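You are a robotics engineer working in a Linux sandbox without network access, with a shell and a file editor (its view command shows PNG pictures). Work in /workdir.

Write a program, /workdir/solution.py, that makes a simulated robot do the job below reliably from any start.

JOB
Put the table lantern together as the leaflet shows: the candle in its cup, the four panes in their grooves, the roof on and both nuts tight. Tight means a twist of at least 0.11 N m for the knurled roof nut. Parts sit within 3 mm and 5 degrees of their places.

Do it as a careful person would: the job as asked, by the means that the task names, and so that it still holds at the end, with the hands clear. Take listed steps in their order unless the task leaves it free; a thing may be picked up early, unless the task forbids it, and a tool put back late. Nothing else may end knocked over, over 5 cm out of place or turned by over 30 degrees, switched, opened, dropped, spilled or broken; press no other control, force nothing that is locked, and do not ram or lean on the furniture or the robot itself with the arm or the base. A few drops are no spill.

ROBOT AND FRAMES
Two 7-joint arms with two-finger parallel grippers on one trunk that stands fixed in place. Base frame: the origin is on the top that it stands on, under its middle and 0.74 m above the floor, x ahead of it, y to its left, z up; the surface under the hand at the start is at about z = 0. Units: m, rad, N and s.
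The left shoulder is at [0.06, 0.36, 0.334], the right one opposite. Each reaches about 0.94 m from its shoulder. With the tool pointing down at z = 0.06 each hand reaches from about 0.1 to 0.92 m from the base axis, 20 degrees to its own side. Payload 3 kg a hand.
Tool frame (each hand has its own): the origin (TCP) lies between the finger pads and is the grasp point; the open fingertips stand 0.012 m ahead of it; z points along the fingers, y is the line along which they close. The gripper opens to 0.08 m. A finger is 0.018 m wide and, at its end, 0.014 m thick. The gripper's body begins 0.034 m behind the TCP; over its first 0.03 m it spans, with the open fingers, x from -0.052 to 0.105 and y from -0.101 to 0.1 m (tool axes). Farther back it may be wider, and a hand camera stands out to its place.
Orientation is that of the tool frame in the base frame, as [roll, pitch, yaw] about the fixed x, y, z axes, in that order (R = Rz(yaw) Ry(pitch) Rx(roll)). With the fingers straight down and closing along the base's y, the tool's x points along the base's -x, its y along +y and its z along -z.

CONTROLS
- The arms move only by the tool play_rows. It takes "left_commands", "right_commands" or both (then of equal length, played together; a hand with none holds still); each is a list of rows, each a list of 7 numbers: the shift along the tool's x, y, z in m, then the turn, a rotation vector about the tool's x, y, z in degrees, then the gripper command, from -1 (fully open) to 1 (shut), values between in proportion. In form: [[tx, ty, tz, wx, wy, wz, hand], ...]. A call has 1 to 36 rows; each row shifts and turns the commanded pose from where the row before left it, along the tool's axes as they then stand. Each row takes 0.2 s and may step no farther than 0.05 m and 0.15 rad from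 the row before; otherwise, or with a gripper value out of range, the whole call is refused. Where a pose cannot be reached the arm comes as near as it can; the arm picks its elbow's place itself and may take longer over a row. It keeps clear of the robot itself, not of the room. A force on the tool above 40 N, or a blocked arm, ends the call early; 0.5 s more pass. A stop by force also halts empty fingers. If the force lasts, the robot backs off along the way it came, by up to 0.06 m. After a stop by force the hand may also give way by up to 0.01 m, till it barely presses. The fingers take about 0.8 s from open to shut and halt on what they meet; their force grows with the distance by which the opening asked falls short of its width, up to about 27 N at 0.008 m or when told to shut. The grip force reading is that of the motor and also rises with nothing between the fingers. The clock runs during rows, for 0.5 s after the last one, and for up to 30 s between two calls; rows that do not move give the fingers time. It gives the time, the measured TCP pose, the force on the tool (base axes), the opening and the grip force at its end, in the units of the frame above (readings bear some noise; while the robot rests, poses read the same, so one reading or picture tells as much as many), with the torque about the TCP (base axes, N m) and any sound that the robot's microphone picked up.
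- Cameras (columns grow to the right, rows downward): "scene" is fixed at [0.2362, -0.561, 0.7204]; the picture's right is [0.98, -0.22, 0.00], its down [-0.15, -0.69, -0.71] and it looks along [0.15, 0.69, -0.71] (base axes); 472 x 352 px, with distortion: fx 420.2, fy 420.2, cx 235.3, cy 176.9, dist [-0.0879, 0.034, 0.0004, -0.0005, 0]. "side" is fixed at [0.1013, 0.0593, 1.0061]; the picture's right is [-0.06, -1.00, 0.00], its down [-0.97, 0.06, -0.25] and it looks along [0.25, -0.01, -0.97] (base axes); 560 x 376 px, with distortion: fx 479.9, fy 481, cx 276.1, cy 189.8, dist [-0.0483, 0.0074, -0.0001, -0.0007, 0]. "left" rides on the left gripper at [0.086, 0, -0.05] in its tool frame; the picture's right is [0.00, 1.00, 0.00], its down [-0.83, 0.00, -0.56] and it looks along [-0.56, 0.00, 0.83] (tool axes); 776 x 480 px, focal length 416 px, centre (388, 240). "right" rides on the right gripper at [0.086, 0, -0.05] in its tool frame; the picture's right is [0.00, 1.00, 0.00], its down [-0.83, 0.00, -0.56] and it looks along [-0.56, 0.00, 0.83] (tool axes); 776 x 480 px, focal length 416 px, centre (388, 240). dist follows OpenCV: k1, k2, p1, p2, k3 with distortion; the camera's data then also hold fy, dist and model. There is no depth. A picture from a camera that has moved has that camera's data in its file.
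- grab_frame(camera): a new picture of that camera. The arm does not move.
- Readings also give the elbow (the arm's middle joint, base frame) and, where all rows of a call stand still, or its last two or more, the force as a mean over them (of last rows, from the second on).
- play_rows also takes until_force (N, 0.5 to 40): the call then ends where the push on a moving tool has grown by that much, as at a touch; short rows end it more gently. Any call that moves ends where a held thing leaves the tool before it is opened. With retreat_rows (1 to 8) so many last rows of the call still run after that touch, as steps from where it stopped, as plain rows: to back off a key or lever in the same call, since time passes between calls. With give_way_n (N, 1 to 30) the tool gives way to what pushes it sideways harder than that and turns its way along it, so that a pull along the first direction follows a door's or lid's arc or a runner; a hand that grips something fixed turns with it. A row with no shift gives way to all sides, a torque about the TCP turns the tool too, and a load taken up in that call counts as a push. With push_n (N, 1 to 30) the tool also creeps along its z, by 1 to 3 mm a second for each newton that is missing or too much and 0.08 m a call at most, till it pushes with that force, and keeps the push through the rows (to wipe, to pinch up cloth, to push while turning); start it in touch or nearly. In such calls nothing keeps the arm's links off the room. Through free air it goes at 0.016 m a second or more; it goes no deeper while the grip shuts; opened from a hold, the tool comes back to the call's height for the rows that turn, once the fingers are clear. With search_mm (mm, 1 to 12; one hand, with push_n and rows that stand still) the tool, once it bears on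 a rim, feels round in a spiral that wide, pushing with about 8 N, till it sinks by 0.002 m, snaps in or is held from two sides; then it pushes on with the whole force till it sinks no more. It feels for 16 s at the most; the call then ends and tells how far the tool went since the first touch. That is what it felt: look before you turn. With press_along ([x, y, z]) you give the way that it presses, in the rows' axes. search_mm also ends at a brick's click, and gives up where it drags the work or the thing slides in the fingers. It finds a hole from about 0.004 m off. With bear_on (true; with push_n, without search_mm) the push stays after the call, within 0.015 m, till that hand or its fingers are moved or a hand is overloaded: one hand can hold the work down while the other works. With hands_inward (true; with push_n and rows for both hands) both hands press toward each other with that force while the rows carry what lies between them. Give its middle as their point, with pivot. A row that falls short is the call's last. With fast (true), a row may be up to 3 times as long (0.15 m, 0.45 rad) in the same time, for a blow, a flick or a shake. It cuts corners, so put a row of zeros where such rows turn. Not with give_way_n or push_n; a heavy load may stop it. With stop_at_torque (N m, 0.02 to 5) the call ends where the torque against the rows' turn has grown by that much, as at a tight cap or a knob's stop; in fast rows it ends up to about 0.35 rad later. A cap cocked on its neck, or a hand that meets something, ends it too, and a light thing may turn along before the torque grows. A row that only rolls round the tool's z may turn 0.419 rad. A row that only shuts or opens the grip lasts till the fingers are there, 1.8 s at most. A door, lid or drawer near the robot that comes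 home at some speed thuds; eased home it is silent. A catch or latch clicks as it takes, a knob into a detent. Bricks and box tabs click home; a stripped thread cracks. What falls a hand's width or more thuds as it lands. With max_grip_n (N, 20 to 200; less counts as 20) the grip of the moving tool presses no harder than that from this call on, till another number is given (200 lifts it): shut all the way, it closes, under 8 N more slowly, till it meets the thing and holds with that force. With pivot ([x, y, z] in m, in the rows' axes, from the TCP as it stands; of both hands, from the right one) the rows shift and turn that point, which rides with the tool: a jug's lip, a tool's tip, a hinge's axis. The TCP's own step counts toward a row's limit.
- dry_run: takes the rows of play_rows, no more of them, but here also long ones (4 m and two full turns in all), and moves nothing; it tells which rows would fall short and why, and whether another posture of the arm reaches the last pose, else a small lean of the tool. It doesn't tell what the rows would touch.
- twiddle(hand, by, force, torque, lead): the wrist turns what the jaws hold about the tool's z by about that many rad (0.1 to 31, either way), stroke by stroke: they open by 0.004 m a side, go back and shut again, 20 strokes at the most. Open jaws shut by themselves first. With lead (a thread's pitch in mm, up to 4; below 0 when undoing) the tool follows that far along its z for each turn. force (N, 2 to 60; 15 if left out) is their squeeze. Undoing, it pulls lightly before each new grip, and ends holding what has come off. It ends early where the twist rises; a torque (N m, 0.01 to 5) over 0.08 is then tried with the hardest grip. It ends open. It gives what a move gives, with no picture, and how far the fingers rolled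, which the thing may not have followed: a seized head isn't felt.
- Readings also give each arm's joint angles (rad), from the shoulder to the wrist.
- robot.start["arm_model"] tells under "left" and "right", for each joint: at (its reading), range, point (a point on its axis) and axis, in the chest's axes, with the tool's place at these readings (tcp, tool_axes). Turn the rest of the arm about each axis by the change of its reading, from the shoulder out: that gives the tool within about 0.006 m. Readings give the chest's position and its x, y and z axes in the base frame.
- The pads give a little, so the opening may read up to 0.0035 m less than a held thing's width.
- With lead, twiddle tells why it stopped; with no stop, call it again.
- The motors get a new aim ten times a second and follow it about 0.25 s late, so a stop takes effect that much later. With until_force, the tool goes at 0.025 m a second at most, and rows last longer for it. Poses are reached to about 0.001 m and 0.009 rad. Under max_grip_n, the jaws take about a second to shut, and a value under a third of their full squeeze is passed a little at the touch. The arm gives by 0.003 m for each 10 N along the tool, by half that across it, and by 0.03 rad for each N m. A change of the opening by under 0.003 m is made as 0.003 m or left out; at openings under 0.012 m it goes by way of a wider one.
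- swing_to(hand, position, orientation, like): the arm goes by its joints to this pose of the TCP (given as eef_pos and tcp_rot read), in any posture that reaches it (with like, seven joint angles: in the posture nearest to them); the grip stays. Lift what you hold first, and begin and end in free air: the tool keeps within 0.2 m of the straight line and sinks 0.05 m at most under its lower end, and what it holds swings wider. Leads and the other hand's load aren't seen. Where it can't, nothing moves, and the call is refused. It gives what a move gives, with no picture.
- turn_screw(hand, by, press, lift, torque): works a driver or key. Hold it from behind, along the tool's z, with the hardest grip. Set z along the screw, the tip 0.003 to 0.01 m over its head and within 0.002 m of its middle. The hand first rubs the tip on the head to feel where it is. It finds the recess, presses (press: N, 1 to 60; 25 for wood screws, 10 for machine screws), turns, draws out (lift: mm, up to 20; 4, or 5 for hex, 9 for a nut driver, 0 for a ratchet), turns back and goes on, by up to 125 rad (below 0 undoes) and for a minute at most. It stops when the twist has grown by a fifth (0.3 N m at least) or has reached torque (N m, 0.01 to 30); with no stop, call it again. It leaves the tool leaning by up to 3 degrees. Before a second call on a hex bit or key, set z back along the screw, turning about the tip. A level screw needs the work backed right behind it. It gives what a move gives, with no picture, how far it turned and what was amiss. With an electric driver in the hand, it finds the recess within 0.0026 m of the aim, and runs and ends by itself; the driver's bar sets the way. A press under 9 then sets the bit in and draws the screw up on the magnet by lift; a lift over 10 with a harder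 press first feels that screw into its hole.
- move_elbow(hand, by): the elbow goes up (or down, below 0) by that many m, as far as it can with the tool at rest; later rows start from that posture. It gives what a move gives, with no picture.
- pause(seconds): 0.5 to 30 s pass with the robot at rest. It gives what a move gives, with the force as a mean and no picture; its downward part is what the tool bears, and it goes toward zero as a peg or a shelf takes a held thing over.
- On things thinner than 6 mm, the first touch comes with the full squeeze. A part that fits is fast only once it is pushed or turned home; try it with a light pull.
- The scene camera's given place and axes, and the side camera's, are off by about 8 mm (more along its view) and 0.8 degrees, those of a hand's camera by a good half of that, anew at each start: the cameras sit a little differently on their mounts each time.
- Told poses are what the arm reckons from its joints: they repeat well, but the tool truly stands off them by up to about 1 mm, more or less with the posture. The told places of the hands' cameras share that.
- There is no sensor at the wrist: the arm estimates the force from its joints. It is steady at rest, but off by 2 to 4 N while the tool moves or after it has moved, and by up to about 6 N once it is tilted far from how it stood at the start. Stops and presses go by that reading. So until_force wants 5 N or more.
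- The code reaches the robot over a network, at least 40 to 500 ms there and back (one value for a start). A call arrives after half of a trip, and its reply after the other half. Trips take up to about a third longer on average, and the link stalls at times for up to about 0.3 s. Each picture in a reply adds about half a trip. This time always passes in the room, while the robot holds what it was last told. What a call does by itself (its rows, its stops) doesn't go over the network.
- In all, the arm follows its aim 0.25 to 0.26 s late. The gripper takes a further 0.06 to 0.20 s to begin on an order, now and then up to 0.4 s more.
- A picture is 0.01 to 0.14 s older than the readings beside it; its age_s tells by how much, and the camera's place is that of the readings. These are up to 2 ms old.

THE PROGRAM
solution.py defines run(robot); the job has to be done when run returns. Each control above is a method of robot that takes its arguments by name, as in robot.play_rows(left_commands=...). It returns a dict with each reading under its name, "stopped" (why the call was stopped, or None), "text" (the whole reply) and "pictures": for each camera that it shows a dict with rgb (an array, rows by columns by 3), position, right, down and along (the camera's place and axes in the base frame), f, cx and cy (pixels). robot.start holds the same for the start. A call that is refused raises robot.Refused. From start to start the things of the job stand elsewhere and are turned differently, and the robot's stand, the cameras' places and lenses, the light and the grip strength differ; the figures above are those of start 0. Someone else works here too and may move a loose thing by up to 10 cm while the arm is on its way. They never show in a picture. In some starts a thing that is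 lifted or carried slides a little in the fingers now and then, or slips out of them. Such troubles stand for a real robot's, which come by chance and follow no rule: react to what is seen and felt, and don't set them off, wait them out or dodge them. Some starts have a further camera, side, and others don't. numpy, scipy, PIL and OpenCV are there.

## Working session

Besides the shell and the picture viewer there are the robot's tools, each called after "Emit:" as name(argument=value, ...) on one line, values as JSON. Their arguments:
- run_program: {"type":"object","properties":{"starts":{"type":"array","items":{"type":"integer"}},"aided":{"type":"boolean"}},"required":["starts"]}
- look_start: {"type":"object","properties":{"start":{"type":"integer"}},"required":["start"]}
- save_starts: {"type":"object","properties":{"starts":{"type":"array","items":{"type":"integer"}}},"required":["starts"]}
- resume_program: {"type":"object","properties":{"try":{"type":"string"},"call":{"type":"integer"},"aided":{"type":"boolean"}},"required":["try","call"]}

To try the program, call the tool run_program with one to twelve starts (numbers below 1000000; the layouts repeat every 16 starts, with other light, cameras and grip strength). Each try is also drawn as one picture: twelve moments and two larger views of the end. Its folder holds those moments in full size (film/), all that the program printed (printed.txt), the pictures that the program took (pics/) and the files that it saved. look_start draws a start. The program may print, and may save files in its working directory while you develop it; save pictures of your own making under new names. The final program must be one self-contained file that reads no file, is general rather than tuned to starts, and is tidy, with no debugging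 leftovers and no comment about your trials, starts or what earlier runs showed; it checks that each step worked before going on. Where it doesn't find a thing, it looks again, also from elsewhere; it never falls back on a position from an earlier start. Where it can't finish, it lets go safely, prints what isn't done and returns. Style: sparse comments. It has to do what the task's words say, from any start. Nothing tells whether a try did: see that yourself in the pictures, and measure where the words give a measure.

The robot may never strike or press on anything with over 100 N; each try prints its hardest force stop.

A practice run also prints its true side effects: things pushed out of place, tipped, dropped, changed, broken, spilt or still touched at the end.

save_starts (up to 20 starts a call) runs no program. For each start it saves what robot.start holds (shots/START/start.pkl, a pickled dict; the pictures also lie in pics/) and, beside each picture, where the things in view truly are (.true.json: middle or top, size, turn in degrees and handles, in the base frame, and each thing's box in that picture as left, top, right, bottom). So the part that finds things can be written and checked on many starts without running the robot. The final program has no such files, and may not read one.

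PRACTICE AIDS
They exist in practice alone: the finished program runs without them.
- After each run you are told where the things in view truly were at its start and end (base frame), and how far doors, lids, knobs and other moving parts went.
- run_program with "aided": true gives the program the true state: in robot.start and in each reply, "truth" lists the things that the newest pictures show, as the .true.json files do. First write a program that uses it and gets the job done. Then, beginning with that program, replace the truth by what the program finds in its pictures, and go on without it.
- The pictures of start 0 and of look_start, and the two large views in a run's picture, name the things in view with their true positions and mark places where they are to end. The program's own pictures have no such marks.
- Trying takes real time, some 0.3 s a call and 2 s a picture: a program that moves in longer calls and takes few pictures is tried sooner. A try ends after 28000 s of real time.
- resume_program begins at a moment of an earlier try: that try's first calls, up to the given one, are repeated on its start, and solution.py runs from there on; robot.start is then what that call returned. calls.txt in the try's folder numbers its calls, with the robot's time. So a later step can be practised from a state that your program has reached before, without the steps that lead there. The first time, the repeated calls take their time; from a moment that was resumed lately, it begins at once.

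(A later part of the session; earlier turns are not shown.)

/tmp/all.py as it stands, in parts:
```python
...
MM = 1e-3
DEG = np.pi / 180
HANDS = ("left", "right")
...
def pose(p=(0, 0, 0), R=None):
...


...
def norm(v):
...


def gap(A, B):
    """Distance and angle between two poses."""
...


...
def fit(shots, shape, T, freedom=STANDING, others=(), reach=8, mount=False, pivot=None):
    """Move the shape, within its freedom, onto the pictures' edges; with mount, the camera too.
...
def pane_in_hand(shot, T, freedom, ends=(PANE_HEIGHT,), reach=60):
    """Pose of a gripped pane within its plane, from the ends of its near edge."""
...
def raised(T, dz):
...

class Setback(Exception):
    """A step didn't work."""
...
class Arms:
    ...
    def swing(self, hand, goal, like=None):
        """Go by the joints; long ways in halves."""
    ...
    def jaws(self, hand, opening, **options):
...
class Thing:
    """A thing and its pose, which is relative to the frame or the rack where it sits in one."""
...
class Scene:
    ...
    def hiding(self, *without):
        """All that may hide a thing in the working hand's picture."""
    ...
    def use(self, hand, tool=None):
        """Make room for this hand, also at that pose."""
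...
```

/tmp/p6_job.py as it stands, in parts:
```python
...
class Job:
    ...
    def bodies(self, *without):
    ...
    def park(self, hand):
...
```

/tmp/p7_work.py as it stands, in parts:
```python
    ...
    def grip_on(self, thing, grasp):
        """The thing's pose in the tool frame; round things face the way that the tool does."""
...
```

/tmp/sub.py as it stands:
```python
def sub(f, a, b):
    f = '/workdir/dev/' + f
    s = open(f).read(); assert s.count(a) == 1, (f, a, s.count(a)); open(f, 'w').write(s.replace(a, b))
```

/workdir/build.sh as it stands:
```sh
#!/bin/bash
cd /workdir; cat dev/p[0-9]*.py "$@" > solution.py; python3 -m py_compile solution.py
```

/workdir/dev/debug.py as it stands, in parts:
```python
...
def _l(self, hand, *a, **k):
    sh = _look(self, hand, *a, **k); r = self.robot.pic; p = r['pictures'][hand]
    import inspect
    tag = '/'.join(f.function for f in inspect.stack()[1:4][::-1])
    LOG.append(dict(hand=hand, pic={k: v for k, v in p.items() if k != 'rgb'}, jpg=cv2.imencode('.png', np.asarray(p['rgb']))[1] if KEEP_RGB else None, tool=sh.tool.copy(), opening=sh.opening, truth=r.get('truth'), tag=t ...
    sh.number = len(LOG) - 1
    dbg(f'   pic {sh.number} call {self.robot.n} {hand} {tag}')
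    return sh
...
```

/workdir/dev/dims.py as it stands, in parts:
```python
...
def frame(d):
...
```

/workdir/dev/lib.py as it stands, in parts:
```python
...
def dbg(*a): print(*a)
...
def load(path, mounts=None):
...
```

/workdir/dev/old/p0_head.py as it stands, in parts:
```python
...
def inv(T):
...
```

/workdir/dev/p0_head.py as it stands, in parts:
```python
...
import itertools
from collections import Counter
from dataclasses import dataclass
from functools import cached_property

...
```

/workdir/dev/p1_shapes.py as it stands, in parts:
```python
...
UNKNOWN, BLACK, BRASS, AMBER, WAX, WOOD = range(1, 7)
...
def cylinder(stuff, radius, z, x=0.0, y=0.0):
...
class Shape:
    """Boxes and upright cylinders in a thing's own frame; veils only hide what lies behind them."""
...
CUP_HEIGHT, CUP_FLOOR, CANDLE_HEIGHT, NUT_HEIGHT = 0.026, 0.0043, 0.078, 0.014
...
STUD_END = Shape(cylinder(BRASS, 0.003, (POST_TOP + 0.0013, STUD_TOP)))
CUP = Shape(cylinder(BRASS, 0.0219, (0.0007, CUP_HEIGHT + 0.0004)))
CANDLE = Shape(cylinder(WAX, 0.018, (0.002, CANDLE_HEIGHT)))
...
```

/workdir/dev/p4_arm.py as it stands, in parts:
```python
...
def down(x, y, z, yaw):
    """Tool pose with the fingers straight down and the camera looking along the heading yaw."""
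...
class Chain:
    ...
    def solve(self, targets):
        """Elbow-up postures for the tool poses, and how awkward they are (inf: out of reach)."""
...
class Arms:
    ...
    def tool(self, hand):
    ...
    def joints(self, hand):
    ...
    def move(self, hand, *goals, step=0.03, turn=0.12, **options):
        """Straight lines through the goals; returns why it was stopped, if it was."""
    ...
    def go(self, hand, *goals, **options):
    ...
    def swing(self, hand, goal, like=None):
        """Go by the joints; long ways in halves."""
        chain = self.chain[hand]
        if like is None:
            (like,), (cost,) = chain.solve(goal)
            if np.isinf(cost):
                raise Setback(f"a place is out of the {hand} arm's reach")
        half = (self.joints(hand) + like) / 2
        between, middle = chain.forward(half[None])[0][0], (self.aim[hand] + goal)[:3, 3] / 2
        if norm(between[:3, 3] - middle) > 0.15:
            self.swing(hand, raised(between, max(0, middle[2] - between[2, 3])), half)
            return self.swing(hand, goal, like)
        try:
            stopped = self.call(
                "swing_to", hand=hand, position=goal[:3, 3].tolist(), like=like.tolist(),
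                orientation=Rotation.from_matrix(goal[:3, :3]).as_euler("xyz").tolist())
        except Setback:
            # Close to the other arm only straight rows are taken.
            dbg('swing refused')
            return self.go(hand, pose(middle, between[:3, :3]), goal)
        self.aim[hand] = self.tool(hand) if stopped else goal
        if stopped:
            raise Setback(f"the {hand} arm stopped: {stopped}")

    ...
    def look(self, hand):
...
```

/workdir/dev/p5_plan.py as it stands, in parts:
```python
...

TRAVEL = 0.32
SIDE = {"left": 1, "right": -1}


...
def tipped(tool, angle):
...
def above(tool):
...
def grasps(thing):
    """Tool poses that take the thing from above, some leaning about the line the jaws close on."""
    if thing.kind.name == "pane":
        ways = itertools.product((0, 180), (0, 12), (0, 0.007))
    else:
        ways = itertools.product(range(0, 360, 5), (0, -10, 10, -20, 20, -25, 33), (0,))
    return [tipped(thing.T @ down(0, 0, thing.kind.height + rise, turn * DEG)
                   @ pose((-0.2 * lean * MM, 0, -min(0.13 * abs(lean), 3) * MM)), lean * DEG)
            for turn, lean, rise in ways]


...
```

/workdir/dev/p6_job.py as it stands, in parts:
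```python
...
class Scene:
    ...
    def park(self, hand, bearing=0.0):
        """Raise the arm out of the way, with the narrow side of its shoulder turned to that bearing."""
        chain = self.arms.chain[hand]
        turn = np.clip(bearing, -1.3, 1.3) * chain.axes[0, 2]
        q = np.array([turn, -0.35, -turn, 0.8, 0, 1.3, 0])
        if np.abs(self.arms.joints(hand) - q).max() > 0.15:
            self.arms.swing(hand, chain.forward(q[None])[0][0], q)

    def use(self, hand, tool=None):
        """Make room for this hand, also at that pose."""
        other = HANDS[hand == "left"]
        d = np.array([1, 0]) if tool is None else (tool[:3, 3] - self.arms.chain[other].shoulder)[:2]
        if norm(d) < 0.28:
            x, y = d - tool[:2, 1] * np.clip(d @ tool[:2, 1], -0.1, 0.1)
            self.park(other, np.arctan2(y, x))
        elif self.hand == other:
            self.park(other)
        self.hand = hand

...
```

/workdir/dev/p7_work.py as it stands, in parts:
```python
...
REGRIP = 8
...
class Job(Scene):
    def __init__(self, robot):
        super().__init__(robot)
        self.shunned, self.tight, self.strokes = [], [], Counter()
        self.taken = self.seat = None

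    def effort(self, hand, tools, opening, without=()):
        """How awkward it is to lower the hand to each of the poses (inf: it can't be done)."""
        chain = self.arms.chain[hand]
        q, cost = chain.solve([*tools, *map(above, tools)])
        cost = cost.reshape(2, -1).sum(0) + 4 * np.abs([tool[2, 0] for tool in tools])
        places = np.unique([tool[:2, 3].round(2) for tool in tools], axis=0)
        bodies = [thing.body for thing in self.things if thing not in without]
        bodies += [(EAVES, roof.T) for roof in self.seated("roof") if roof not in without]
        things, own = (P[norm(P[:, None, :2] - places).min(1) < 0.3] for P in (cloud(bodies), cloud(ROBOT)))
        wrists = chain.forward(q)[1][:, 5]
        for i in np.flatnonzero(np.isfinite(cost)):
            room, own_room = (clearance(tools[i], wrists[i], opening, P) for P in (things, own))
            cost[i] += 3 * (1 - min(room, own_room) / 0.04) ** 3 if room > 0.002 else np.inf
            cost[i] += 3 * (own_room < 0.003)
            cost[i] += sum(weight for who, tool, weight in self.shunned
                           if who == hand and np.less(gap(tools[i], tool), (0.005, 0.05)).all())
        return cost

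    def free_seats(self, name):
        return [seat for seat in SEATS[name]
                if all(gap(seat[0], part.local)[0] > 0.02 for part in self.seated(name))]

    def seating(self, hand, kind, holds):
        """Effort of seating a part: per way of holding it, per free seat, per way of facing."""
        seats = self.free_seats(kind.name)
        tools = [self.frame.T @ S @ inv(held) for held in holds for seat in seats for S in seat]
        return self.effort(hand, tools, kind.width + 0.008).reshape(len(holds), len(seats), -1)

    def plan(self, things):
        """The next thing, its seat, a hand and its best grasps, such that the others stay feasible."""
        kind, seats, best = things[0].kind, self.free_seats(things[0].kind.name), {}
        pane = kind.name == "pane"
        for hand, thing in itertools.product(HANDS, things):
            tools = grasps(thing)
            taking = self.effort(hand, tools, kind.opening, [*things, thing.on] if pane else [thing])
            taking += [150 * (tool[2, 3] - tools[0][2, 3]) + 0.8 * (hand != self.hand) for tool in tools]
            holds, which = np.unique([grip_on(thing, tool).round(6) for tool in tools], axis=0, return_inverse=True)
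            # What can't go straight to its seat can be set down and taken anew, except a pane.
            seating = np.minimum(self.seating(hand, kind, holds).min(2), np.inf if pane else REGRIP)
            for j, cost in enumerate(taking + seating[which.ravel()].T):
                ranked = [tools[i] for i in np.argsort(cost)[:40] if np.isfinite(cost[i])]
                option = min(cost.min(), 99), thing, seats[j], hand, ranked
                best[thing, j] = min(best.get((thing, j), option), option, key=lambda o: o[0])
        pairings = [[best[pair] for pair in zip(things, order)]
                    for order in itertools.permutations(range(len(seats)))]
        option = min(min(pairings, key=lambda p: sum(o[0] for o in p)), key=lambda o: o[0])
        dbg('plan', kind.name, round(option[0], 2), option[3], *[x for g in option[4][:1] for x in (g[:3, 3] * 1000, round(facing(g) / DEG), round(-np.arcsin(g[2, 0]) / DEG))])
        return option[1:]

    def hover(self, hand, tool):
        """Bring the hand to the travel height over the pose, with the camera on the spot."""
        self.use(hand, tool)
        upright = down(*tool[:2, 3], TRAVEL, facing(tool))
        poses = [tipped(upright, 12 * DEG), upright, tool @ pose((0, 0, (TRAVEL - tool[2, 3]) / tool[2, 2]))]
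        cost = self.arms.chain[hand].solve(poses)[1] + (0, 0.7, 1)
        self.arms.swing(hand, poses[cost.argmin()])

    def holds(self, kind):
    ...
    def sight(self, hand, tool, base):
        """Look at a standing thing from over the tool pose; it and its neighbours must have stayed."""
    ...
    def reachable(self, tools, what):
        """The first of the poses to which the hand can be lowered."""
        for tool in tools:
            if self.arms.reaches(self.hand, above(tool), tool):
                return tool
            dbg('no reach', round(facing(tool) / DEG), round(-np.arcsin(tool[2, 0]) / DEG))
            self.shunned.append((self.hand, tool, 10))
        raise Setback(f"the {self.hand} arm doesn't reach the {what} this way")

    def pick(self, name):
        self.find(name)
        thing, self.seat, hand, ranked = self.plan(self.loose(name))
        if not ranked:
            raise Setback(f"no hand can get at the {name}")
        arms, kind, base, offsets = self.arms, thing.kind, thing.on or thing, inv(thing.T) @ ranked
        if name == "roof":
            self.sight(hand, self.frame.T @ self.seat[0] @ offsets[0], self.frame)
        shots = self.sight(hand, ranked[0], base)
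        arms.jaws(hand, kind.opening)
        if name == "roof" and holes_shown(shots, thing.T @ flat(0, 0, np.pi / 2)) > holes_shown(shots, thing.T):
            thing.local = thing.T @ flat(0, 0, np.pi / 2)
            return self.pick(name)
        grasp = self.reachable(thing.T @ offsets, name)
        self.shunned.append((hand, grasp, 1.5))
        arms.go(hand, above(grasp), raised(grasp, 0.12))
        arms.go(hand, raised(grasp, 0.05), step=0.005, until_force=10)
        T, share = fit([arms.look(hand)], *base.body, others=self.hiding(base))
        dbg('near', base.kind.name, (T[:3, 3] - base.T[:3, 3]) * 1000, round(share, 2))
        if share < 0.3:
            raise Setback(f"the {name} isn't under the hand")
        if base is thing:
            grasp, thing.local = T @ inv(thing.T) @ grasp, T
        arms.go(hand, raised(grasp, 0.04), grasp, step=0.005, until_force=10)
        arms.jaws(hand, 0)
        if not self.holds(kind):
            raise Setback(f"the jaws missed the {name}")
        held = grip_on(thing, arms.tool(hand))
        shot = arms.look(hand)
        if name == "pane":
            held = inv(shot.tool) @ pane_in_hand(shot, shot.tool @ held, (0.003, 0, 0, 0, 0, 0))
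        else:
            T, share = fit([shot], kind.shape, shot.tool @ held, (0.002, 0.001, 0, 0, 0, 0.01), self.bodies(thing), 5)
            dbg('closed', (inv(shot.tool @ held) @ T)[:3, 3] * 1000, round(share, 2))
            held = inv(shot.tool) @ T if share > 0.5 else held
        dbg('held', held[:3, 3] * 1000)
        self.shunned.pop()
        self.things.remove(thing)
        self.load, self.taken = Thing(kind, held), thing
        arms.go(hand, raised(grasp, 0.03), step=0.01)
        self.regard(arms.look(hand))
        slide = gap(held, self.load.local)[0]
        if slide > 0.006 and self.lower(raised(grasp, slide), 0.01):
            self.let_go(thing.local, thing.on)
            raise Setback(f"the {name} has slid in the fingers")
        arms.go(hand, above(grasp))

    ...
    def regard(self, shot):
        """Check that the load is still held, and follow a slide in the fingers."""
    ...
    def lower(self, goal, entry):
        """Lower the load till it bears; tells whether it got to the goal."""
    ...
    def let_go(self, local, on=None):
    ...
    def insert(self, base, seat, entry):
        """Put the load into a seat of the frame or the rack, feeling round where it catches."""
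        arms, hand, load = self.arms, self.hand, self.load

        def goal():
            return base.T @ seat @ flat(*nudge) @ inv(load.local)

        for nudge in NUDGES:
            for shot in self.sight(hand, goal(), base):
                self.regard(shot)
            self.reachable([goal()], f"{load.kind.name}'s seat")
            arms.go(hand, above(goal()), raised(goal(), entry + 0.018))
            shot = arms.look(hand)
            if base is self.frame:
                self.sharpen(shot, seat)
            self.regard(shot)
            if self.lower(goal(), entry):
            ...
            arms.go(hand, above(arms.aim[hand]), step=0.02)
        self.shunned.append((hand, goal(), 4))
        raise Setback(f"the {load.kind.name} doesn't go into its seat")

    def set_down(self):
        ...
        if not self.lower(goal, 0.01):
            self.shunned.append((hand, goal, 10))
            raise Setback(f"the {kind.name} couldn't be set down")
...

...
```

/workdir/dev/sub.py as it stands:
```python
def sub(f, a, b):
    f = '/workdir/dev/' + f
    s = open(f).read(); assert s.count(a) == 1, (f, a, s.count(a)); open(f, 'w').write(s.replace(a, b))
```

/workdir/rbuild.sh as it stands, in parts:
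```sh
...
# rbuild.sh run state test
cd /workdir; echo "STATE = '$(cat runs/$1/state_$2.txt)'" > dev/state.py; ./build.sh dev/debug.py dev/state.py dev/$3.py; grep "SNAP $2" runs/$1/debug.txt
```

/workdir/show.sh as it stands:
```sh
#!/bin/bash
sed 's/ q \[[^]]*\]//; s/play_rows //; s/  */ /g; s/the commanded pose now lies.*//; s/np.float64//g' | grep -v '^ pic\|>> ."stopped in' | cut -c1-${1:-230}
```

```bash
cd /workdir && cp dev/p*.py dev/old/ && python3 - <<'E'
import sys; sys.path.insert(0,'/tmp')
from sub import sub
sub('p1_shapes.py', "CUP = Shape(cylinder(BRASS, 0.0219, (0.0007, CUP_HEIGHT + 0.0004)))", "CUP = Shape(cylinder(BRASS, 0.0221, (0.0022, CUP_HEIGHT + 0.0008)))")
# closed fit
sub('p7_work.py', """        shot = arms.look(hand)
        if name == "pane":
            held = inv(shot.tool) @ pane_in_hand(shot, shot.tool @ held, (0.003, 0, 0, 0, 0, 0))
        else:
            T, share = fit([shot], kind.shape, shot.tool @ held, (0.002, 0.001, 0, 0, 0, 0.01), self.bodies(thing), 5)
            dbg('closed', (inv(shot.tool @ held) @ T)[:3, 3] * 1000, round(share, 2))
            held = inv(shot.tool) @ T if share > 0.5 else held
""", """        if name == "pane":
            shot = arms.look(hand)
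            held = inv(shot.tool) @ pane_in_hand(shot, shot.tool @ held, (0.003, 0, 0, 0, 0, 0))
""")
# pane offsets
sub('p5_plan.py', """        ways = itertools.product((0, 180), (0, 12), (0, 0.007))
    else:
        ways = itertools.product(range(0, 360, 5), (0, -10, 10, -20, 20, -25, 33), (0,))
    return [tipped(thing.T @ down(0, 0, thing.kind.height + rise, turn * DEG)
                   @ pose((-0.2 * lean * MM, 0, -min(0.13 * abs(lean), 3) * MM)), lean * DEG)
            for turn, lean, rise in ways]
""", """        turns = 0, 180
        ways = [(lean, shift, rise) for rise in (0, 7) for lean, shift in ((0, 0), (12, 0), (0, 15), (0, -15))]
    else:
        turns = range(0, 360, 5)
        ways = [(lean, 0, 0) for lean in (0, -10, 10, -20, 20, -25, 33)]
    offsets = [tipped(pose(np.array([shift - 0.2 * lean, 0, -rise - min(0.13 * abs(lean), 3)]) * MM), lean * DEG)
               for lean, shift, rise in ways]
    return [thing.T @ down(0, 0, thing.kind.height, turn * DEG) @ offset for turn in turns for offset in offsets]
""")
sub('p7_work.py', """            taking += [150 * (tool[2, 3] - tools[0][2, 3]) + 0.8 * (hand != self.hand) for tool in tools]
""", """            taking += norm((tools - tools[0])[:, :3, 3] * (60, 60, 150)) + 0.8 * (hand != self.hand)
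""")
sub('p6_job.py', "np.clip(d @ tool[:2, 1], -0.1, 0.1)", "np.clip(d @ tool[:2, 1], -0.06, 0.06)")
sub('p6_job.py', """        if np.abs(self.arms.joints(hand) - q).max() > 0.15:
            self.arms.swing""", """        if np.abs(self.arms.joints(hand) - q).max() > 0.15:
            if norm((self.arms.aim[OTHER[hand]][:3, 3] - chain.shoulder)[:2]) < CROWDED:
                self.park(OTHER[hand])
            self.arms.swing""")
sub('p6_job.py', """        other = HANDS[hand == "left"]
""", """        other = OTHER[hand]
""")
sub('p6_job.py', "if norm(d) < 0.28:", "if norm(d) < CROWDED:")
sub('p5_plan.py', """TRAVEL = 0.32
SIDE = {"left": 1, "right": -1}
""", """TRAVEL, CROWDED = 0.32, 0.28
SIDE = {"left": 1, "right": -1}
OTHER = {"left": "right", "right": "left"}
""")
sub('p4_arm.py', """            # Close to the other arm only straight rows are taken.
            dbg('swing refused')
            return self.go(hand, pose(middle, between[:3, :3]), goal)
        self.aim[hand] = self.tool(hand) if stopped else goal
        if stopped:
""", """            # Close to the other arm only straight rows are taken, and they may end a little short.
            dbg('swing refused')
            stopped = self.move(hand, pose(middle, between[:3, :3]), goal)
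        self.aim[hand] = self.tool(hand) if stopped else goal
        if np.greater(gap(self.aim[hand], goal), (0.04, 0.2)).any():
""")
sub('p7_work.py', """        poses = [tipped(upright, 12 * DEG), upright, tool @ pose((0, 0, (TRAVEL - tool[2, 3]) / tool[2, 2]))]
        cost = self.arms.chain[hand].solve(poses)[1] + (0, 0.7, 1)
""", """        backed = tool @ pose((0, 0, (TRAVEL - tool[2, 3]) / tool[2, 2]))
        poses = [tipped(upright, 12 * DEG), upright, backed, above(tool)]
        cost = self.arms.chain[hand].solve(poses)[1] + (0, 0.7, 1, 9)
""")
sub('p7_work.py', """        if name == "roof":
            self.sight(hand, self.frame.T @ self.seat[0] @ offsets[0], self.frame)
""", """        if name == "roof":
            cost = self.seating(hand, kind, [inv(offsets[0])])[0, 0]
            if cost.min() < REGRIP:
                self.sight(hand, self.frame.T @ self.seat[cost.argmin()] @ offsets[0], self.frame)
""")
E
python3 dev/l18.py runs/024_start5 runs/025_start[1-4] >/dev/null; cd dev && (python3 l6.py 0 1 2 3 4 5 6 7 > /tmp/a.txt & python3 l6.py 8 9 10 11 12 13 14 15 > /tmp/b.txt; wait; cat /tmp/a.txt /tmp/b.txt)
```

```text
0 cup r 0.4+1.7 | can l 0.0+0.3 | pan l 0.0+0.6 | pan l 0.5+0.6 | pan r 0.1+0.6 | pan r 0.3+0.6 | roo r 0.5+0.0 | nut r 0.5+1.4 | nut r 4.0+2.8 L20 26s
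1 cup r 0.0+1.9 | can l 0.2+0.3 | pan l 0.6+0.6 | pan l 0.7+0.6 | pan l 1.0+0.7 | pan l 2.1+0.2 S | roo r 0.0+0.6 | nut r 0.0+1.7 | nut l 2.7+2.0 L10 27s
2 cup r 2.1+1.6 | can r 0.0+0.6 | pan l 0.2+0.6 | pan l 0.6+0.6 | pan l 1.0+0.7 | pan l 2.0+0.6 S | roo l 0.2+0.0 | nut l 0.2+1.4 | nut l 3.0+2.6 L20 29s
3 cup l 0.8+1.4 | can l 0.2+0.3 | pan r 0.3+1.2 | pan r 0.8+1.1 | pan l 1.7+0.6 | pan l 1.7+0.6 | roo l 0.0+0.0 | nut l 0.2+1.4 | nut l 0.7+1.4 22s
4 cup l 0.5+1.4 | can l 0.0+0.3 | pan r 0.0+1.1 | pan r 0.2+1.0 | pan l 2.0+0.7 | pan l 3.4+1.4 L-12 | roo l 0.0+0.0 | nut l 0.0+1.4 | nut l 1.8+2.0 L10 27s
5 cup r 0.0+1.4 | can r 0.0+0.3 | roo r 0.0+0.0 | nut r 0.0+1.4 | nut r 0.0+1.4 22s
6 cup l 0.1+1.4 | can r 0.0+1.0 | pan r 0.0+0.7 | pan r 0.1+0.9 | pan r 0.0+1.7 | pan l 1.6+1.3 L-12 | roo l 0.0+0.0 | nut l 0.2+1.4 | nut r 0.0+1.7 22s
7 cup l 1.8+1.4 | can r 1.8+2.5 L-10 | pan r 0.3+0.6 | pan r 0.0+1.3 | pan l 0.1+0.6 | pan l 1.0+0.6 | roo l 0.9+0.0 | nut r 0.0+1.6 | nut l 3.1+2.0 L10 29s
8 cup r 0.4+1.5 | can r 0.0+0.5 | pan l 0.2+0.6 | pan l 0.4+0.6 | pan l 0.4+0.7 | pan l 2.0+0.2 S | roo r 0.0+0.1 | nut r 0.0+1.5 | nut r 0.1+1.6 21s
9 cup r 0.4+1.4 | can r 0.1+0.3 | roo r 0.1+0.0 | nut r 0.2+1.4 | nut r 0.3+1.4 18s
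10 cup l 1.9+1.4 | can l 1.9+0.3 | pan l 0.1+0.6 | pan l 0.2+0.6 | pan l 0.5+0.6 | pan l 0.6+0.6 | roo l 1.1+0.0 | nut l 1.9+2.0 L10 | nut l 5.2+3.0 L25 32s
11 cup r 0.4+1.8 | can r 0.1+0.8 | pan r 0.5+0.7 | pan r 0.2+1.0 | pan l 0.9+0.6 | pan l 1.3+0.7 | roo r 0.0+0.5 | nut r 0.3+1.5 | nut l 4.3+2.0 L10 28s
12 cup r 1.1+1.4 | can r 0.0+0.4 | pan l 0.0+0.6 | pan l 0.0+0.6 | pan l 0.2+0.6 | pan l 1.7+0.7 | roo l 0.4+0.0 | nut r 0.0+1.4 | nut r 2.7+2.1 L10 27s
13 cup r 1.1+1.4 | can r 0.0+0.4 | pan l 0.0+0.6 | pan l 0.0+0.6 | pan l 0.1+0.6 | pan l 0.2+0.6 | roo l 0.2+0.0 | nut r 0.0+1.4 | nut r 3.8+2.8 L20 28s
14 cup r 0.8+1.4 | can r 0.0+0.3 | pan r 0.0+0.6 | pan r 0.2+0.7 | pan r 0.6+0.6 | pan l 0.0+0.6 | roo r 1.0+0.0 | nut r 1.1+1.4 | nut l 1.0+1.4 27s
15 cup l 1.2+1.4 | can l 0.5+0.3 | pan l 0.0+0.6 | pan l 0.0+0.6 | pan l 0.0+0.6 | pan l 0.0+0.6 | roo r 0.0+0.0 | nut r 0.1+1.4 | nut r 0.1+1.4 22s
```

```bash
cd /workdir && python3 - <<'E'
import sys; sys.path.insert(0,'/tmp')
from sub import sub
sub('p0_head.py', "from collections import Counter\n", "from collections import Counter\nfrom contextlib import contextmanager\n")
sub('p7_work.py', """            cost[i] += 3 * (own_room < 0.003)
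            cost[i] += sum(weight for who, tool, weight in self.shunned
                           if who == hand and np.less(gap(tools[i], tool), (0.005, 0.05)).all())
        return cost
""", """            cost[i] += 3 * (own_room < 0.003)
        for tool, weight, spread in self.shunned[hand]:
            apart = (tools - tool) * (0.7, 0.7, 0.7, 15) / spread
            cost += weight * np.exp(-(apart ** 2).sum((1, 2)))
        return cost

    @contextmanager
    def trying(self, hand, tool):
        \"\"\"Where the block fails, poses like this one count as more awkward from then on.\"\"\"
        try:
            yield
        except Setback:
            self.shunned[hand].append((tool, 2.5, 0.5))
            raise
""")
sub('p7_work.py', "self.shunned, self.tight, self.strokes = [], [], Counter()", "self.shunned, self.tight, self.strokes = {hand: [] for hand in HANDS}, [], Counter()")
sub('p7_work.py', """        self.use(hand, tool)
        upright =""", """        upright =""")
sub('p7_work.py', """        self.arms.swing(hand, poses[cost.argmin()])
""", """        with self.trying(hand, tool):
            self.use(hand, tool)
            self.arms.swing(hand, poses[cost.argmin()])
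""")
sub('p7_work.py', "self.shunned.append((self.hand, tool, 10))", "self.shunned[self.hand].append((tool, 10, 0.06))")
sub('p7_work.py', "self.shunned.append((hand, goal(), 4))", "self.shunned[hand].append((goal(), 4, 0.5))")
sub('p7_work.py', "self.shunned.append((hand, goal, 10))", "self.shunned[hand].append((goal, 10, 0.5))")
sub('p7_work.py', """        self.shunned.append((hand, grasp, 1.5))
        arms.go(hand, above(grasp), raised(grasp, 0.12))
        arms.go(hand, raised(grasp, 0.05), step=0.005, until_force=10)
        T, share = fit([arms.look(hand)], *base.body, others=self.hiding(base))
        dbg('near', base.kind.name, (T[:3, 3] - base.T[:3, 3]) * 1000, round(share, 2))
        if share < 0.3:
            raise Setback(f"the {name} isn't under the hand")
        if base is thing:
            grasp, thing.local = T @ inv(thing.T) @ grasp, T
        arms.go(hand, raised(grasp, 0.04), grasp, step=0.005, until_force=10)
        arms.jaws(hand, 0)
        if not self.holds(kind):
            raise Setback(f"the jaws missed the {name}")
        held = grip_on(thing, arms.tool(hand))
        if name == "pane":
            shot = arms.look(hand)
            held = inv(shot.tool) @ pane_in_hand(shot, shot.tool @ held, (0.003, 0, 0, 0, 0, 0))
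        dbg('held', held[:3, 3] * 1000)
        self.shunned.pop()
        self.things.remove(thing)
        self.load, self.taken = Thing(kind, held), thing
        arms.go(hand, raised(grasp, 0.03), step=0.01)
        self.regard(arms.look(hand))
        slide = gap(held, self.load.local)[0]
        if slide > 0.006 and self.lower(raised(grasp, slide), 0.01):
            self.let_go(thing.local, thing.on)
            raise Setback(f"the {name} has slid in the fingers")
        arms.go(hand, above(grasp))
""", """        with self.trying(hand, grasp):
            self.take_hold(thing, grasp)
        self.lift(thing)

    def take_hold(self, thing, grasp):
        arms, hand, base = self.arms, self.hand, thing.on or thing
        arms.go(hand, above(grasp), raised(grasp, 0.12))
        arms.go(hand, raised(grasp, 0.05), step=0.005, until_force=10)
        T, share = fit([arms.look(hand)], *base.body, others=self.hiding(base))
        dbg('near', base.kind.name, (T[:3, 3] - base.T[:3, 3]) * 1000, round(share, 2))
        if share < 0.3:
            raise Setback(f"the {thing.kind.name} isn't under the hand")
        if base is thing:
            grasp, thing.local = T @ inv(thing.T) @ grasp, T
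        arms.go(hand, raised(grasp, 0.04), grasp, step=0.005, until_force=10)
        arms.jaws(hand, 0)
        if not self.holds(thing.kind):
            raise Setback(f"the jaws missed the {thing.kind.name}")

    def lift(self, thing):
        \"\"\"Raise the gripped thing, or put it back where it slides far at once.\"\"\"
        arms, hand, kind = self.arms, self.hand, thing.kind
        grasp, held = arms.aim[hand], grip_on(thing, arms.tool(hand))
        if kind.name == "pane":
            shot = arms.look(hand)
            held = inv(shot.tool) @ pane_in_hand(shot, shot.tool @ held, (0.003, 0, 0, 0, 0, 0))
        dbg('held', held[:3, 3] * 1000)
        self.things.remove(thing)
        self.load, self.taken = Thing(kind, held), thing
        arms.go(hand, raised(grasp, 0.03), step=0.01)
        self.regard(arms.look(hand))
        slide = gap(held, self.load.local)[0]
        if slide > 0.006 and self.lower(raised(grasp, slide), 0.01):
            self.let_go(thing.local, thing.on)
            raise Setback(f"the {kind.name} has slid in the fingers")
        arms.go(hand, above(grasp))
""")
s=open('dev/debug.py').read().replace("cv2.imencode('.png', np.asarray(p['rgb']))[1]","cv2.imencode('.jpg', np.asarray(p['rgb']), [cv2.IMWRITE_JPEG_QUALITY, 98, cv2.IMWRITE_JPEG_SAMPLING_FACTOR, cv2.IMWRITE_JPEG_SAMPLING_FACTOR_444])[1]")
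open('dev/debug.py','w').write(s)
E
python3 -c "
import cv2,numpy as np
print(len(cv2.imencode('.jpg', cv2.imread('start0/pics/000_left.png'), [cv2.IMWRITE_JPEG_QUALITY, 98, cv2.IMWRITE_JPEG_SAMPLING_FACTOR, cv2.IMWRITE_JPEG_SAMPLING_FACTOR_444])[1]))"; ./build.sh dev/debug.py dev/t9.py; cd dev; python3 l6.py 5
```

```text
179227
5 cup r 0.0+1.4 | can r 0.0+0.3 | roo r 0.0+0.0 | nut r 0.0+1.4 | nut r 0.0+1.4 21s
```

Emit:
run_program(starts=[2,23,27,24,28,29], aided=true)

```text
start 2: the program ran to its end; ended at 1174 s after 562 calls; force stops 0; side effects: none; picture: runs/030_start2/film.png
truly, at the start (base frame, m): candle cup middle [0.388, -0.184, 0.013], turned 62.0 degrees; lantern candle middle [0.215, 0.141, 0.039], turned 120.0 degrees; amber pane middle [0.203, -0.315, 0.065], turned -105.0 degrees; amber pane middle [0.242, -0.326, 0.065], turned -105.0 degrees; amber pane middle [0.281, -0.337, 0.065], turned -105.0 degrees; amber pane middle [0.323, -0.348, 0.065], turned -105.0 degrees; lantern roof middle [0.392, 0.211, 0.029], turned -129.0 degrees; knurled roof nut middle [0.14, 0.009, 0.007], turned -73.0 degrees; knurled roof nut middle [0.088, -0.016, 0.007], turned -19.0 degrees; leaflet middle [0.633, -0.094, 0.133], turned -88.0 degrees; pane rack middle [0.263, -0.332, 0.013], turned -105.0 degrees; reserved sign middle [0.737, -0.541, 0.025], turned -85.0 degrees
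truly, at the end (base frame, m): candle cup middle [0.308, -0.073, 0.031], turned -75.0 degrees; lantern candle middle [0.307, -0.073, 0.061], turned -29.0 degrees; amber pane middle [0.311, -0.126, 0.078], turned -175.0 degrees; amber pane middle [0.303, -0.022, 0.078], turned -175.0 degrees; amber pane middle [0.36, -0.07, 0.078], turned -85.0 degrees; amber pane middle [0.256, -0.078, 0.078], turned -85.0 degrees; lantern roof middle [0.307, -0.074, 0.167], turned 95.0 degrees; knurled roof nut middle [0.249, -0.024, 0.148], turned 52.0 degrees; knurled roof nut middle [0.366, -0.123, 0.148], turned -26.0 degrees
The lantern is assembled.

start 23: the program ran to its end; ended at 991 s after 630 calls; force stops 0; side effects: none; picture: runs/030_start23/film.png
truly, at the start (base frame, m): candle cup middle [0.109, -0.003, 0.013], turned -60.0 degrees; lantern candle middle [0.097, 0.2, 0.039], turned 174.0 degrees; amber pane middle [0.309, -0.211, 0.065], turned -83.0 degrees; amber pane middle [0.349, -0.206, 0.065], turned -83.0 degrees; amber pane middle [0.388, -0.2, 0.065], turned -83.0 degrees; amber pane middle [0.432, -0.195, 0.065], turned -83.0 degrees; lantern roof middle [0.322, 0.176, 0.029], turned -72.0 degrees; knurled roof nut middle [0.396, -0.03, 0.007], turned -31.0 degrees; knurled roof nut middle [0.164, 0.169, 0.007], turned -152.0 degrees; leaflet middle [0.617, -0.051, 0.133], turned -81.0 degrees; pane rack middle [0.37, -0.203, 0.013], turned -83.0 degrees; lantern frame middle [0.289, -0.065, 0.076], turned -84.0 degrees; ashtray middle [0.628, 0.471, 0.018], turned -84.0 degrees; reserved sign middle [0.726, -0.524, 0.025], turned -84.0 degrees
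truly, at the end (base frame, m): candle cup middle [0.289, -0.065, 0.031], turned 36.0 degrees; lantern candle middle [0.29, -0.065, 0.061], turned 45.0 degrees; amber pane middle [0.284, -0.013, 0.078], turned -174.0 degrees; amber pane middle [0.341, -0.06, 0.078], turned 96.0 degrees; amber pane middle [0.294, -0.117, 0.078], turned 6.0 degrees; amber pane middle [0.237, -0.071, 0.078], turned -84.0 degrees; lantern roof middle [0.289, -0.065, 0.167], turned -84.0 degrees; knurled roof nut middle [0.348, -0.113, 0.148], turned -92.0 degrees; knurled roof nut middle [0.23, -0.016, 0.148], turned -77.0 degrees
the roof isn't under the hand
the roof has been moved
The lantern is assembled.

start 27: the program ran to its end; ended at 59 s after 32 calls; force stops 0; side effects: none; picture: runs/030_start27/film.png
truly, at the start (base frame, m): candle cup middle [0.454, -0.128, 0.013], turned -65.0 degrees; lantern candle middle [0.382, 0.01, 0.039], turned -87.0 degrees; amber pane middle [0.359, -0.377, 0.065], turned -34.0 degrees; amber pane middle [0.381, -0.343, 0.065], turned -34.0 degrees; amber pane middle [0.404, -0.31, 0.065], turned -34.0 degrees; amber pane middle [0.428, -0.274, 0.065], turned -34.0 degrees; lantern roof middle [0.211, 0.228, 0.029], turned -168.0 degrees; knurled roof nut middle [-0.006, 0.078, 0.007], turned -55.0 degrees; knurled roof nut middle [0.162, 0.055, 0.007], turned -36.0 degrees; leaflet middle [0.589, 0.055, 0.133], turned -55.0 degrees; pane rack middle [0.393, -0.325, 0.013], turned -34.0 degrees; lantern frame middle [0.298, -0.105, 0.076], turned -50.0 degrees
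truly, at the end (base frame, m): candle cup middle [0.454, -0.128, 0.013], turned -65.0 degrees; lantern candle middle [0.382, 0.01, 0.039], turned -87.0 degrees; amber pane middle [0.359, -0.377, 0.065], turned -34.0 degrees; amber pane middle [0.381, -0.343, 0.065], turned -34.0 degrees; amber pane middle [0.404, -0.31, 0.065], turned -34.0 degrees; amber pane middle [0.428, -0.274, 0.065], turned -34.0 degrees; lantern roof middle [0.211, 0.228, 0.029], turned -168.0 degrees; knurled roof nut middle [-0.006, 0.078, 0.007], turned -55.0 degrees; knurled roof nut middle [0.162, 0.055, 0.007], turned -36.0 degrees
Gave up: the frame wasn't found. Not done: cup (1 of 1), candle (1 of 1), pane (4 of 4), roof (1 of 1), nut (2 of 2).

start 24: the program ran to its end; ended at 904 s after 544 calls; force stops 0; side effects: none; picture: runs/030_start24/film.png
truly, at the start (base frame, m): candle cup middle [0.393, 0.065, 0.013], turned 112.0 degrees; lantern candle middle [0.383, 0.187, 0.039], turned 58.0 degrees; amber pane middle [0.205, -0.307, 0.065], turned -106.0 degrees; amber pane middle [0.243, -0.318, 0.065], turned -106.0 degrees; amber pane middle [0.282, -0.329, 0.065], turned -106.0 degrees; amber pane middle [0.324, -0.341, 0.065], turned -106.0 degrees; lantern roof middle [0.259, 0.128, 0.029], turned -83.0 degrees; knurled roof nut middle [0.099, 0.107, 0.007], turned -94.0 degrees; knurled roof nut middle [0.238, 0.319, 0.007], turned -159.0 degrees; leaflet middle [0.656, -0.01, 0.133], turned -98.0 degrees; pane rack middle [0.264, -0.324, 0.013], turned -106.0 degrees; lantern frame middle [0.336, -0.098, 0.076], turned -85.0 degrees; ashtray middle [0.68, 0.435, 0.018], turned -85.0 degrees
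truly, at the end (base frame, m): candle cup middle [0.336, -0.098, 0.031], turned 83.0 degrees; lantern candle middle [0.336, -0.098, 0.061], turned -81.0 degrees; amber pane middle [0.341, -0.15, 0.078], turned 5.0 degrees; amber pane middle [0.331, -0.047, 0.078], turned -175.0 degrees; amber pane middle [0.388, -0.094, 0.078], turned -85.0 degrees; amber pane middle [0.284, -0.104, 0.078], turned -84.0 degrees; lantern roof middle [0.336, -0.098, 0.167], turned 96.0 degrees; knurled roof nut middle [0.395, -0.147, 0.148], turned 87.0 degrees; knurled roof nut middle [0.277, -0.049, 0.148], turned -18.0 degrees
The lantern is assembled.

start 28: the program ran to its end; ended at 965 s after 598 calls; force stops 0; side effects: none; picture: runs/030_start28/film.png
truly, at the start (base frame, m): candle cup middle [0.429, -0.13, 0.013], turned 59.0 degrees; lantern candle middle [0.214, 0.087, 0.039], turned -134.0 degrees; amber pane middle [0.208, -0.271, 0.065], turned -89.0 degrees; amber pane middle [0.248, -0.27, 0.065], turned -89.0 degrees; amber pane middle [0.288, -0.269, 0.065], turned -89.0 degrees; amber pane middle [0.331, -0.268, 0.065], turned -89.0 degrees; lantern roof middle [0.353, 0.176, 0.029], turned 90.0 degrees; knurled roof nut middle [0.243, 0.255, 0.007], turned -53.0 degrees; knurled roof nut middle [0.057, 0.123, 0.007], turned 112.0 degrees; leaflet middle [0.617, 0.01, 0.133], turned -80.0 degrees; pane rack middle [0.27, -0.27, 0.013], turned -89.0 degrees; lantern frame middle [0.278, -0.07, 0.076], turned -85.0 degrees; reserved sign middle [0.713, -0.532, 0.025], turned -85.0 degrees
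truly, at the end (base frame, m): candle cup middle [0.278, -0.07, 0.031], turned 149.0 degrees; lantern candle middle [0.277, -0.07, 0.061], turned -24.0 degrees; amber pane middle [0.283, -0.122, 0.078], turned 5.0 degrees; amber pane middle [0.273, -0.018, 0.078], turned -175.0 degrees; amber pane middle [0.33, -0.066, 0.078], turned -85.0 degrees; amber pane middle [0.227, -0.075, 0.078], turned -85.0 degrees; lantern roof middle [0.278, -0.07, 0.167], turned 95.0 degrees; knurled roof nut middle [0.22, -0.021, 0.148], turned -178.0 degrees; knurled roof nut middle [0.336, -0.119, 0.148], turned 25.0 degrees
the cup isn't under the hand
the cup has been moved
the left arm doesn't reach the nut this way
The lantern is assembled.

start 29: the program ran to its end; ended at 114 s after 68 calls; force stops 0; side effects: none; picture: runs/030_start29/film.png
truly, at the start (base frame, m): candle cup middle [0.453, -0.126, 0.013], turned 147.0 degrees; lantern candle middle [0.216, 0.086, 0.039], turned -126.0 degrees; amber pane middle [0.164, -0.24, 0.065], turned -99.0 degrees; amber pane middle [0.204, -0.247, 0.065], turned -99.0 degrees; amber pane middle [0.243, -0.253, 0.065], turned -99.0 degrees; amber pane middle [0.286, -0.259, 0.065], turned -99.0 degrees; lantern roof middle [0.393, 0.204, 0.029], turned 111.0 degrees; knurled roof nut middle [0.247, 0.247, 0.007], turned 155.0 degrees; knurled roof nut middle [0.432, -0.031, 0.007], turned -164.0 degrees; leaflet middle [0.668, -0.119, 0.133], turned -81.0 degrees; reserved sign middle [0.712, -0.566, 0.025], turned -91.0 degrees
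truly, at the end (base frame, m): candle cup middle [0.453, -0.126, 0.013], turned 147.0 degrees; lantern candle middle [0.216, 0.086, 0.039], turned -126.0 degrees; amber pane middle [0.164, -0.24, 0.065], turned -99.0 degrees; amber pane middle [0.204, -0.247, 0.065], turned -99.0 degrees; amber pane middle [0.243, -0.253, 0.065], turned -99.0 degrees; amber pane middle [0.286, -0.259, 0.065], turned -99.0 degrees; lantern roof middle [0.393, 0.204, 0.029], turned 111.0 degrees; knurled roof nut middle [0.247, 0.247, 0.007], turned 155.0 degrees; knurled roof nut middle [0.432, -0.031, 0.007], turned -164.0 degrees
Gave up: the frame wasn't found. Not done: cup (1 of 1), candle (1 of 1), pane (4 of 4), roof (1 of 1), nut (2 of 2).
```

```bash
cd /workdir; cat runs/030_start27/debug.txt | ./show.sh 220 | head -50; echo; cat runs/030_start29/debug.txt | ./show.sh 200 | grep -v '^ \[' | head -60
```

```text
 [1 1.7] left p [484.6 -11.3 400.2] r [ 0.02 -0. -0.03] F [0. 0.4 0.1] M [-0.02, 0.08, 0.09] open 0.0801 0.0 
 [2 3.6] swing_to left p [572.5 163.6 782.9] r [-13.76 -37.53 -0.21] F [-1.7 -1.7 0.3] M [0.17, -0.05, 0.42] open 0.0801 0.1 
 [3 5.4] swing_to left p [ 341.1 360.2 1090. ] r [ -0.03 -79.47 0.03] F [-0.4 -0.9 1. ] M [0.11, 0.33, 0.53] open 0.0801 0.0 
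 [4 6.9] right p [ 406.8 -388.5 400.5] r [-0.02 -0.11 -0.03] F [ 0. -0.9 -0.5] M [0.19, 0.13, -0.12] open 0.0801 0.1 
 [5 10.7] swing_to right p [ 341.7 -359.6 1090.9] r [ 0.08 -79.81 0. ] F [-2.7 -0.9 -0.9] M [0.07, 0.15, -0.14] open 0.0801 0.1 
 [6 12.8] swing_to left p [448.6 196.4 774.1] r [-17.88 -20.42 -1.32] F [-0.5 0.6 0.7] M [0.06, -0.01, 0.16] open 0.0801 0.0 
 [7 15.0] swing_to left p [257.6 121.4 458.7] r [-0.1 36.1 0.06] F [ 0.5 0.1 -0.4] M [-0.04, 0.05, -0.07] open 0.0801 0.0 
 [9 16.8] swing_to left p [327.9 121.5 532. ] r [ 0.06 26.18 0.13] F [-1. 0.5 0.8] M [-0.07, -0.06, -0.02] open 0.0801 0.1 
 cand frame [ 303.07 -100.85 -0. ] 40.2 1.32 0.4
 cand frame [216.13 222.25 0. ] 12.3 1.09 0.24
 cand frame [585.19 -61.62 -0. ] 15.0 0.45 0.11
 cand frame [590. 222.95 0. ] 73.8 0.38 0.12
 cand frame [540.62 147.52 0. ] 67.8 0.38 0.1
 [11 21.4] swing_to left p [218.4 219.4 412.4] r [ 13.97 30.02 -48.85] F [ 0.4 1.2 -1.1] M [-0.01, 0.19, 0.0] open 0.0801 0.0 
 [13 23.9] swing_to left p [426.5 261.8 413.3] r [-0.12 29.11 -0.26] F [-1. -0.3 -0.8] M [0.0, 0.02, -0.03] open 0.0801 0.2 
 [15 26.9] swing_to left p [425.8 -21.4 413.5] r [ 7.51 28.34 -29.12] F [-1. 0.6 -0.2] M [-0.08, 0.01, -0.04] open 0.0801 0.0 
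 [17 30.4] swing_to left p [151.1 67.8 412.1] r [ 23.21 16.38 -108.08] F [-0.6 0.5 0.8] M [-0.11, 0.06, 0.19] open 0.0801 0.0 
 cand frame [ 303.98 -102.87 -0. ] 41.5 1.1 0.29
 cand frame [215.99 224.2 -0. ] 7.8 1.03 0.11
 cand frame [632.16 -36.85 -0. ] 33.6 0.46 0.19
 cand frame [564.22 193.14 0. ] 48.2 0.37 0.05
 cand frame [453.48 640.74 -0. ] 88.0 0.32 0.01
 [19 36.2] swing_to left p [257.9 121.1 459.5] r [-0.17 36.21 -0.02] F [-0.4 0. -1.3] M [-0.07, -0.01, -0.12] open 0.0801 0.2 
 [21 38.1] swing_to left p [328.4 121.2 531.4] r [-0.01 26.53 -0.08] F [-0.5 0.2 -0.7] M [-0.05, 0.19, -0.02] open 0.0801 0.1 
 cand frame [ 303.23 -100.91 -0. ] 40.1 1.33 0.4
 cand frame [216.19 222.3 0. ] 12.1 1.09 0.25
 cand frame [585.23 -62.63 -0. ] 13.8 0.44 0.12
 cand frame [ 644.64 -156.43 0. ] 59.6 0.39 0.2
 cand frame [539.16 147.95 -0. ] 67.6 0.38 0.08
 [23 42.4] swing_to left p [218.8 219.3 412. ] r [ 14.04 30.12 -48.89] F [-0.1 0.7 -0.2] M [-0.03, 0.18, -0.05] open 0.0801 0.0 
 [25 44.7] swing_to left p [426.2 261.4 413.4] r [-0.18 29.11 -0.04] F [-0.7 -0.9 -0.3] M [0.03, -0.06, -0.11] open 0.0801 0.0 
 [27 47.7] swing_to left p [426.1 -20.9 413.2] r [ 7.76 28.52 -29.48] F [-0.5 1.4 -0.6] M [-0.21, 0.07, -0.05] open 0.0801 0.1 
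 [29 51.2] swing_to left p [152. 67.4 412.1] r [ 23. 16.06 -107.88] F [0.9 1.4 0. ] M [-0.06, 0.21, 0.18] open 0.0801 0.0 
 cand frame [ 303.87 -102.48 -0. ] 41.4 1.12 0.32
 cand frame [216.17 224.42 -0. ] 8.4 1.04 0.11
 cand frame [629.79 -35.36 -0. ] 31.5 0.48 0.18
 cand frame [565.3 192.18 0. ] 48.4 0.36 0.05
 cand frame [567.62 95.47 -0. ] 84.5 0.32 0.07
GAVE UP the frame wasn't found
 [31 57.1] swing_to left p [395.4 96.7 756.3] r [ -0.8 -31.13 -52.86] F [-0.5 -1.4 1.9] M [0.31, 0.06, 0.25] open 0.0801 0.1 
 [32 59.3] swing_to left p [ 342.1 359.7 1090. ] r [ -0.32 -79.41 -0.11] F [-0.7 -0.3 0. ] M [0.11, 0.18, 0.42] open 0.0801 0.1 

 cand frame [332.33 -58.32 -0. ] 88.8 1.32 0.86
 cand frame [390.83 202.03 -0. ] 20.7 1.11 0.28
 cand frame [679.4 -7.22 0. ] 79.0 0.38 0.13
 cand frame [582.43 -21.16 -0. ] 68.5 0.32 0.12
 cand frame [654.14 421.69 0. ] 32.5 0.26 0.13
calibrated left [332.37 -57.23 -0. ] 88.78861289271094 0.9254787676935887 [ 89.64 1.41 -50.6 ] [np.float32(0.96), np.float32(0.06)]
 cand frame [334.32 -46.17 0. ] -1.3 1.32 0.76
 cand frame [394.53 213.95 0. ] 20.8 1.11 0.22
 cand frame [ 641.17 -294.58 -0. ] 79.1 0.59 0.07
 cand frame [ 659.08 -204.26 -0. ] 74.4 0.59 0.17
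 cand frame [646.65 -0.26 0. ] 49.7 0.39 0.07
calibrated right [331.53 -54.36 -0. ] 88.72866951861604 0.4100169779286927 [ 89.08 0.38 -51.93] [np.float32(0.39), np.float32(0.0)]
 cand frame [331.92 -49.91 0. ] 87.0 1.21 0.36
 cand frame [390.5 203.95 0. ] 21.0 0.95 0.19
 cand frame [ 676.97 -281.03 -0. ] 17.1 0.56 0.08
 cand frame [ 655.12 -182.47 -0. ] 16.5 0.55 0.08
 cand frame [670.83 52.22 -0. ] 21.2 0.49 0.11
 cand frame [334.15 -46.38 0. ] -1.4 1.33 0.74
 cand frame [394.17 214.96 -0. ] 20.8 1.11 0.18
 cand frame [ 655.52 -206.26 -0. ] 71.2 0.59 0.13
 cand frame [ 640.91 -296.78 0. ] 76.3 0.59 0.09
 cand frame [ 483.34 -631.61 -0. ] 86.7 0.4 0.01
calibrated right [333.23 -55.52 -0. ] 88.83591054033981 0.48544917756221 [ 88.33 -1.08 -48.89] [np.float32(0.73), np.float32(0.0)]
 cand frame [331.72 -49.91 0. ] 87.1 1.22 0.37
 cand frame [388.04 210.37 0. ] 21.1 0.96 0.19
 cand frame [ 677.88 -282.09 -0. ] 16.4 0.57 0.07
 cand frame [ 654.25 -182.16 -0. ] 16.4 0.55 0.08
 cand frame [670.99 52.29 -0. ] 20.8 0.49 0.12
GAVE UP the frame wasn't found
```

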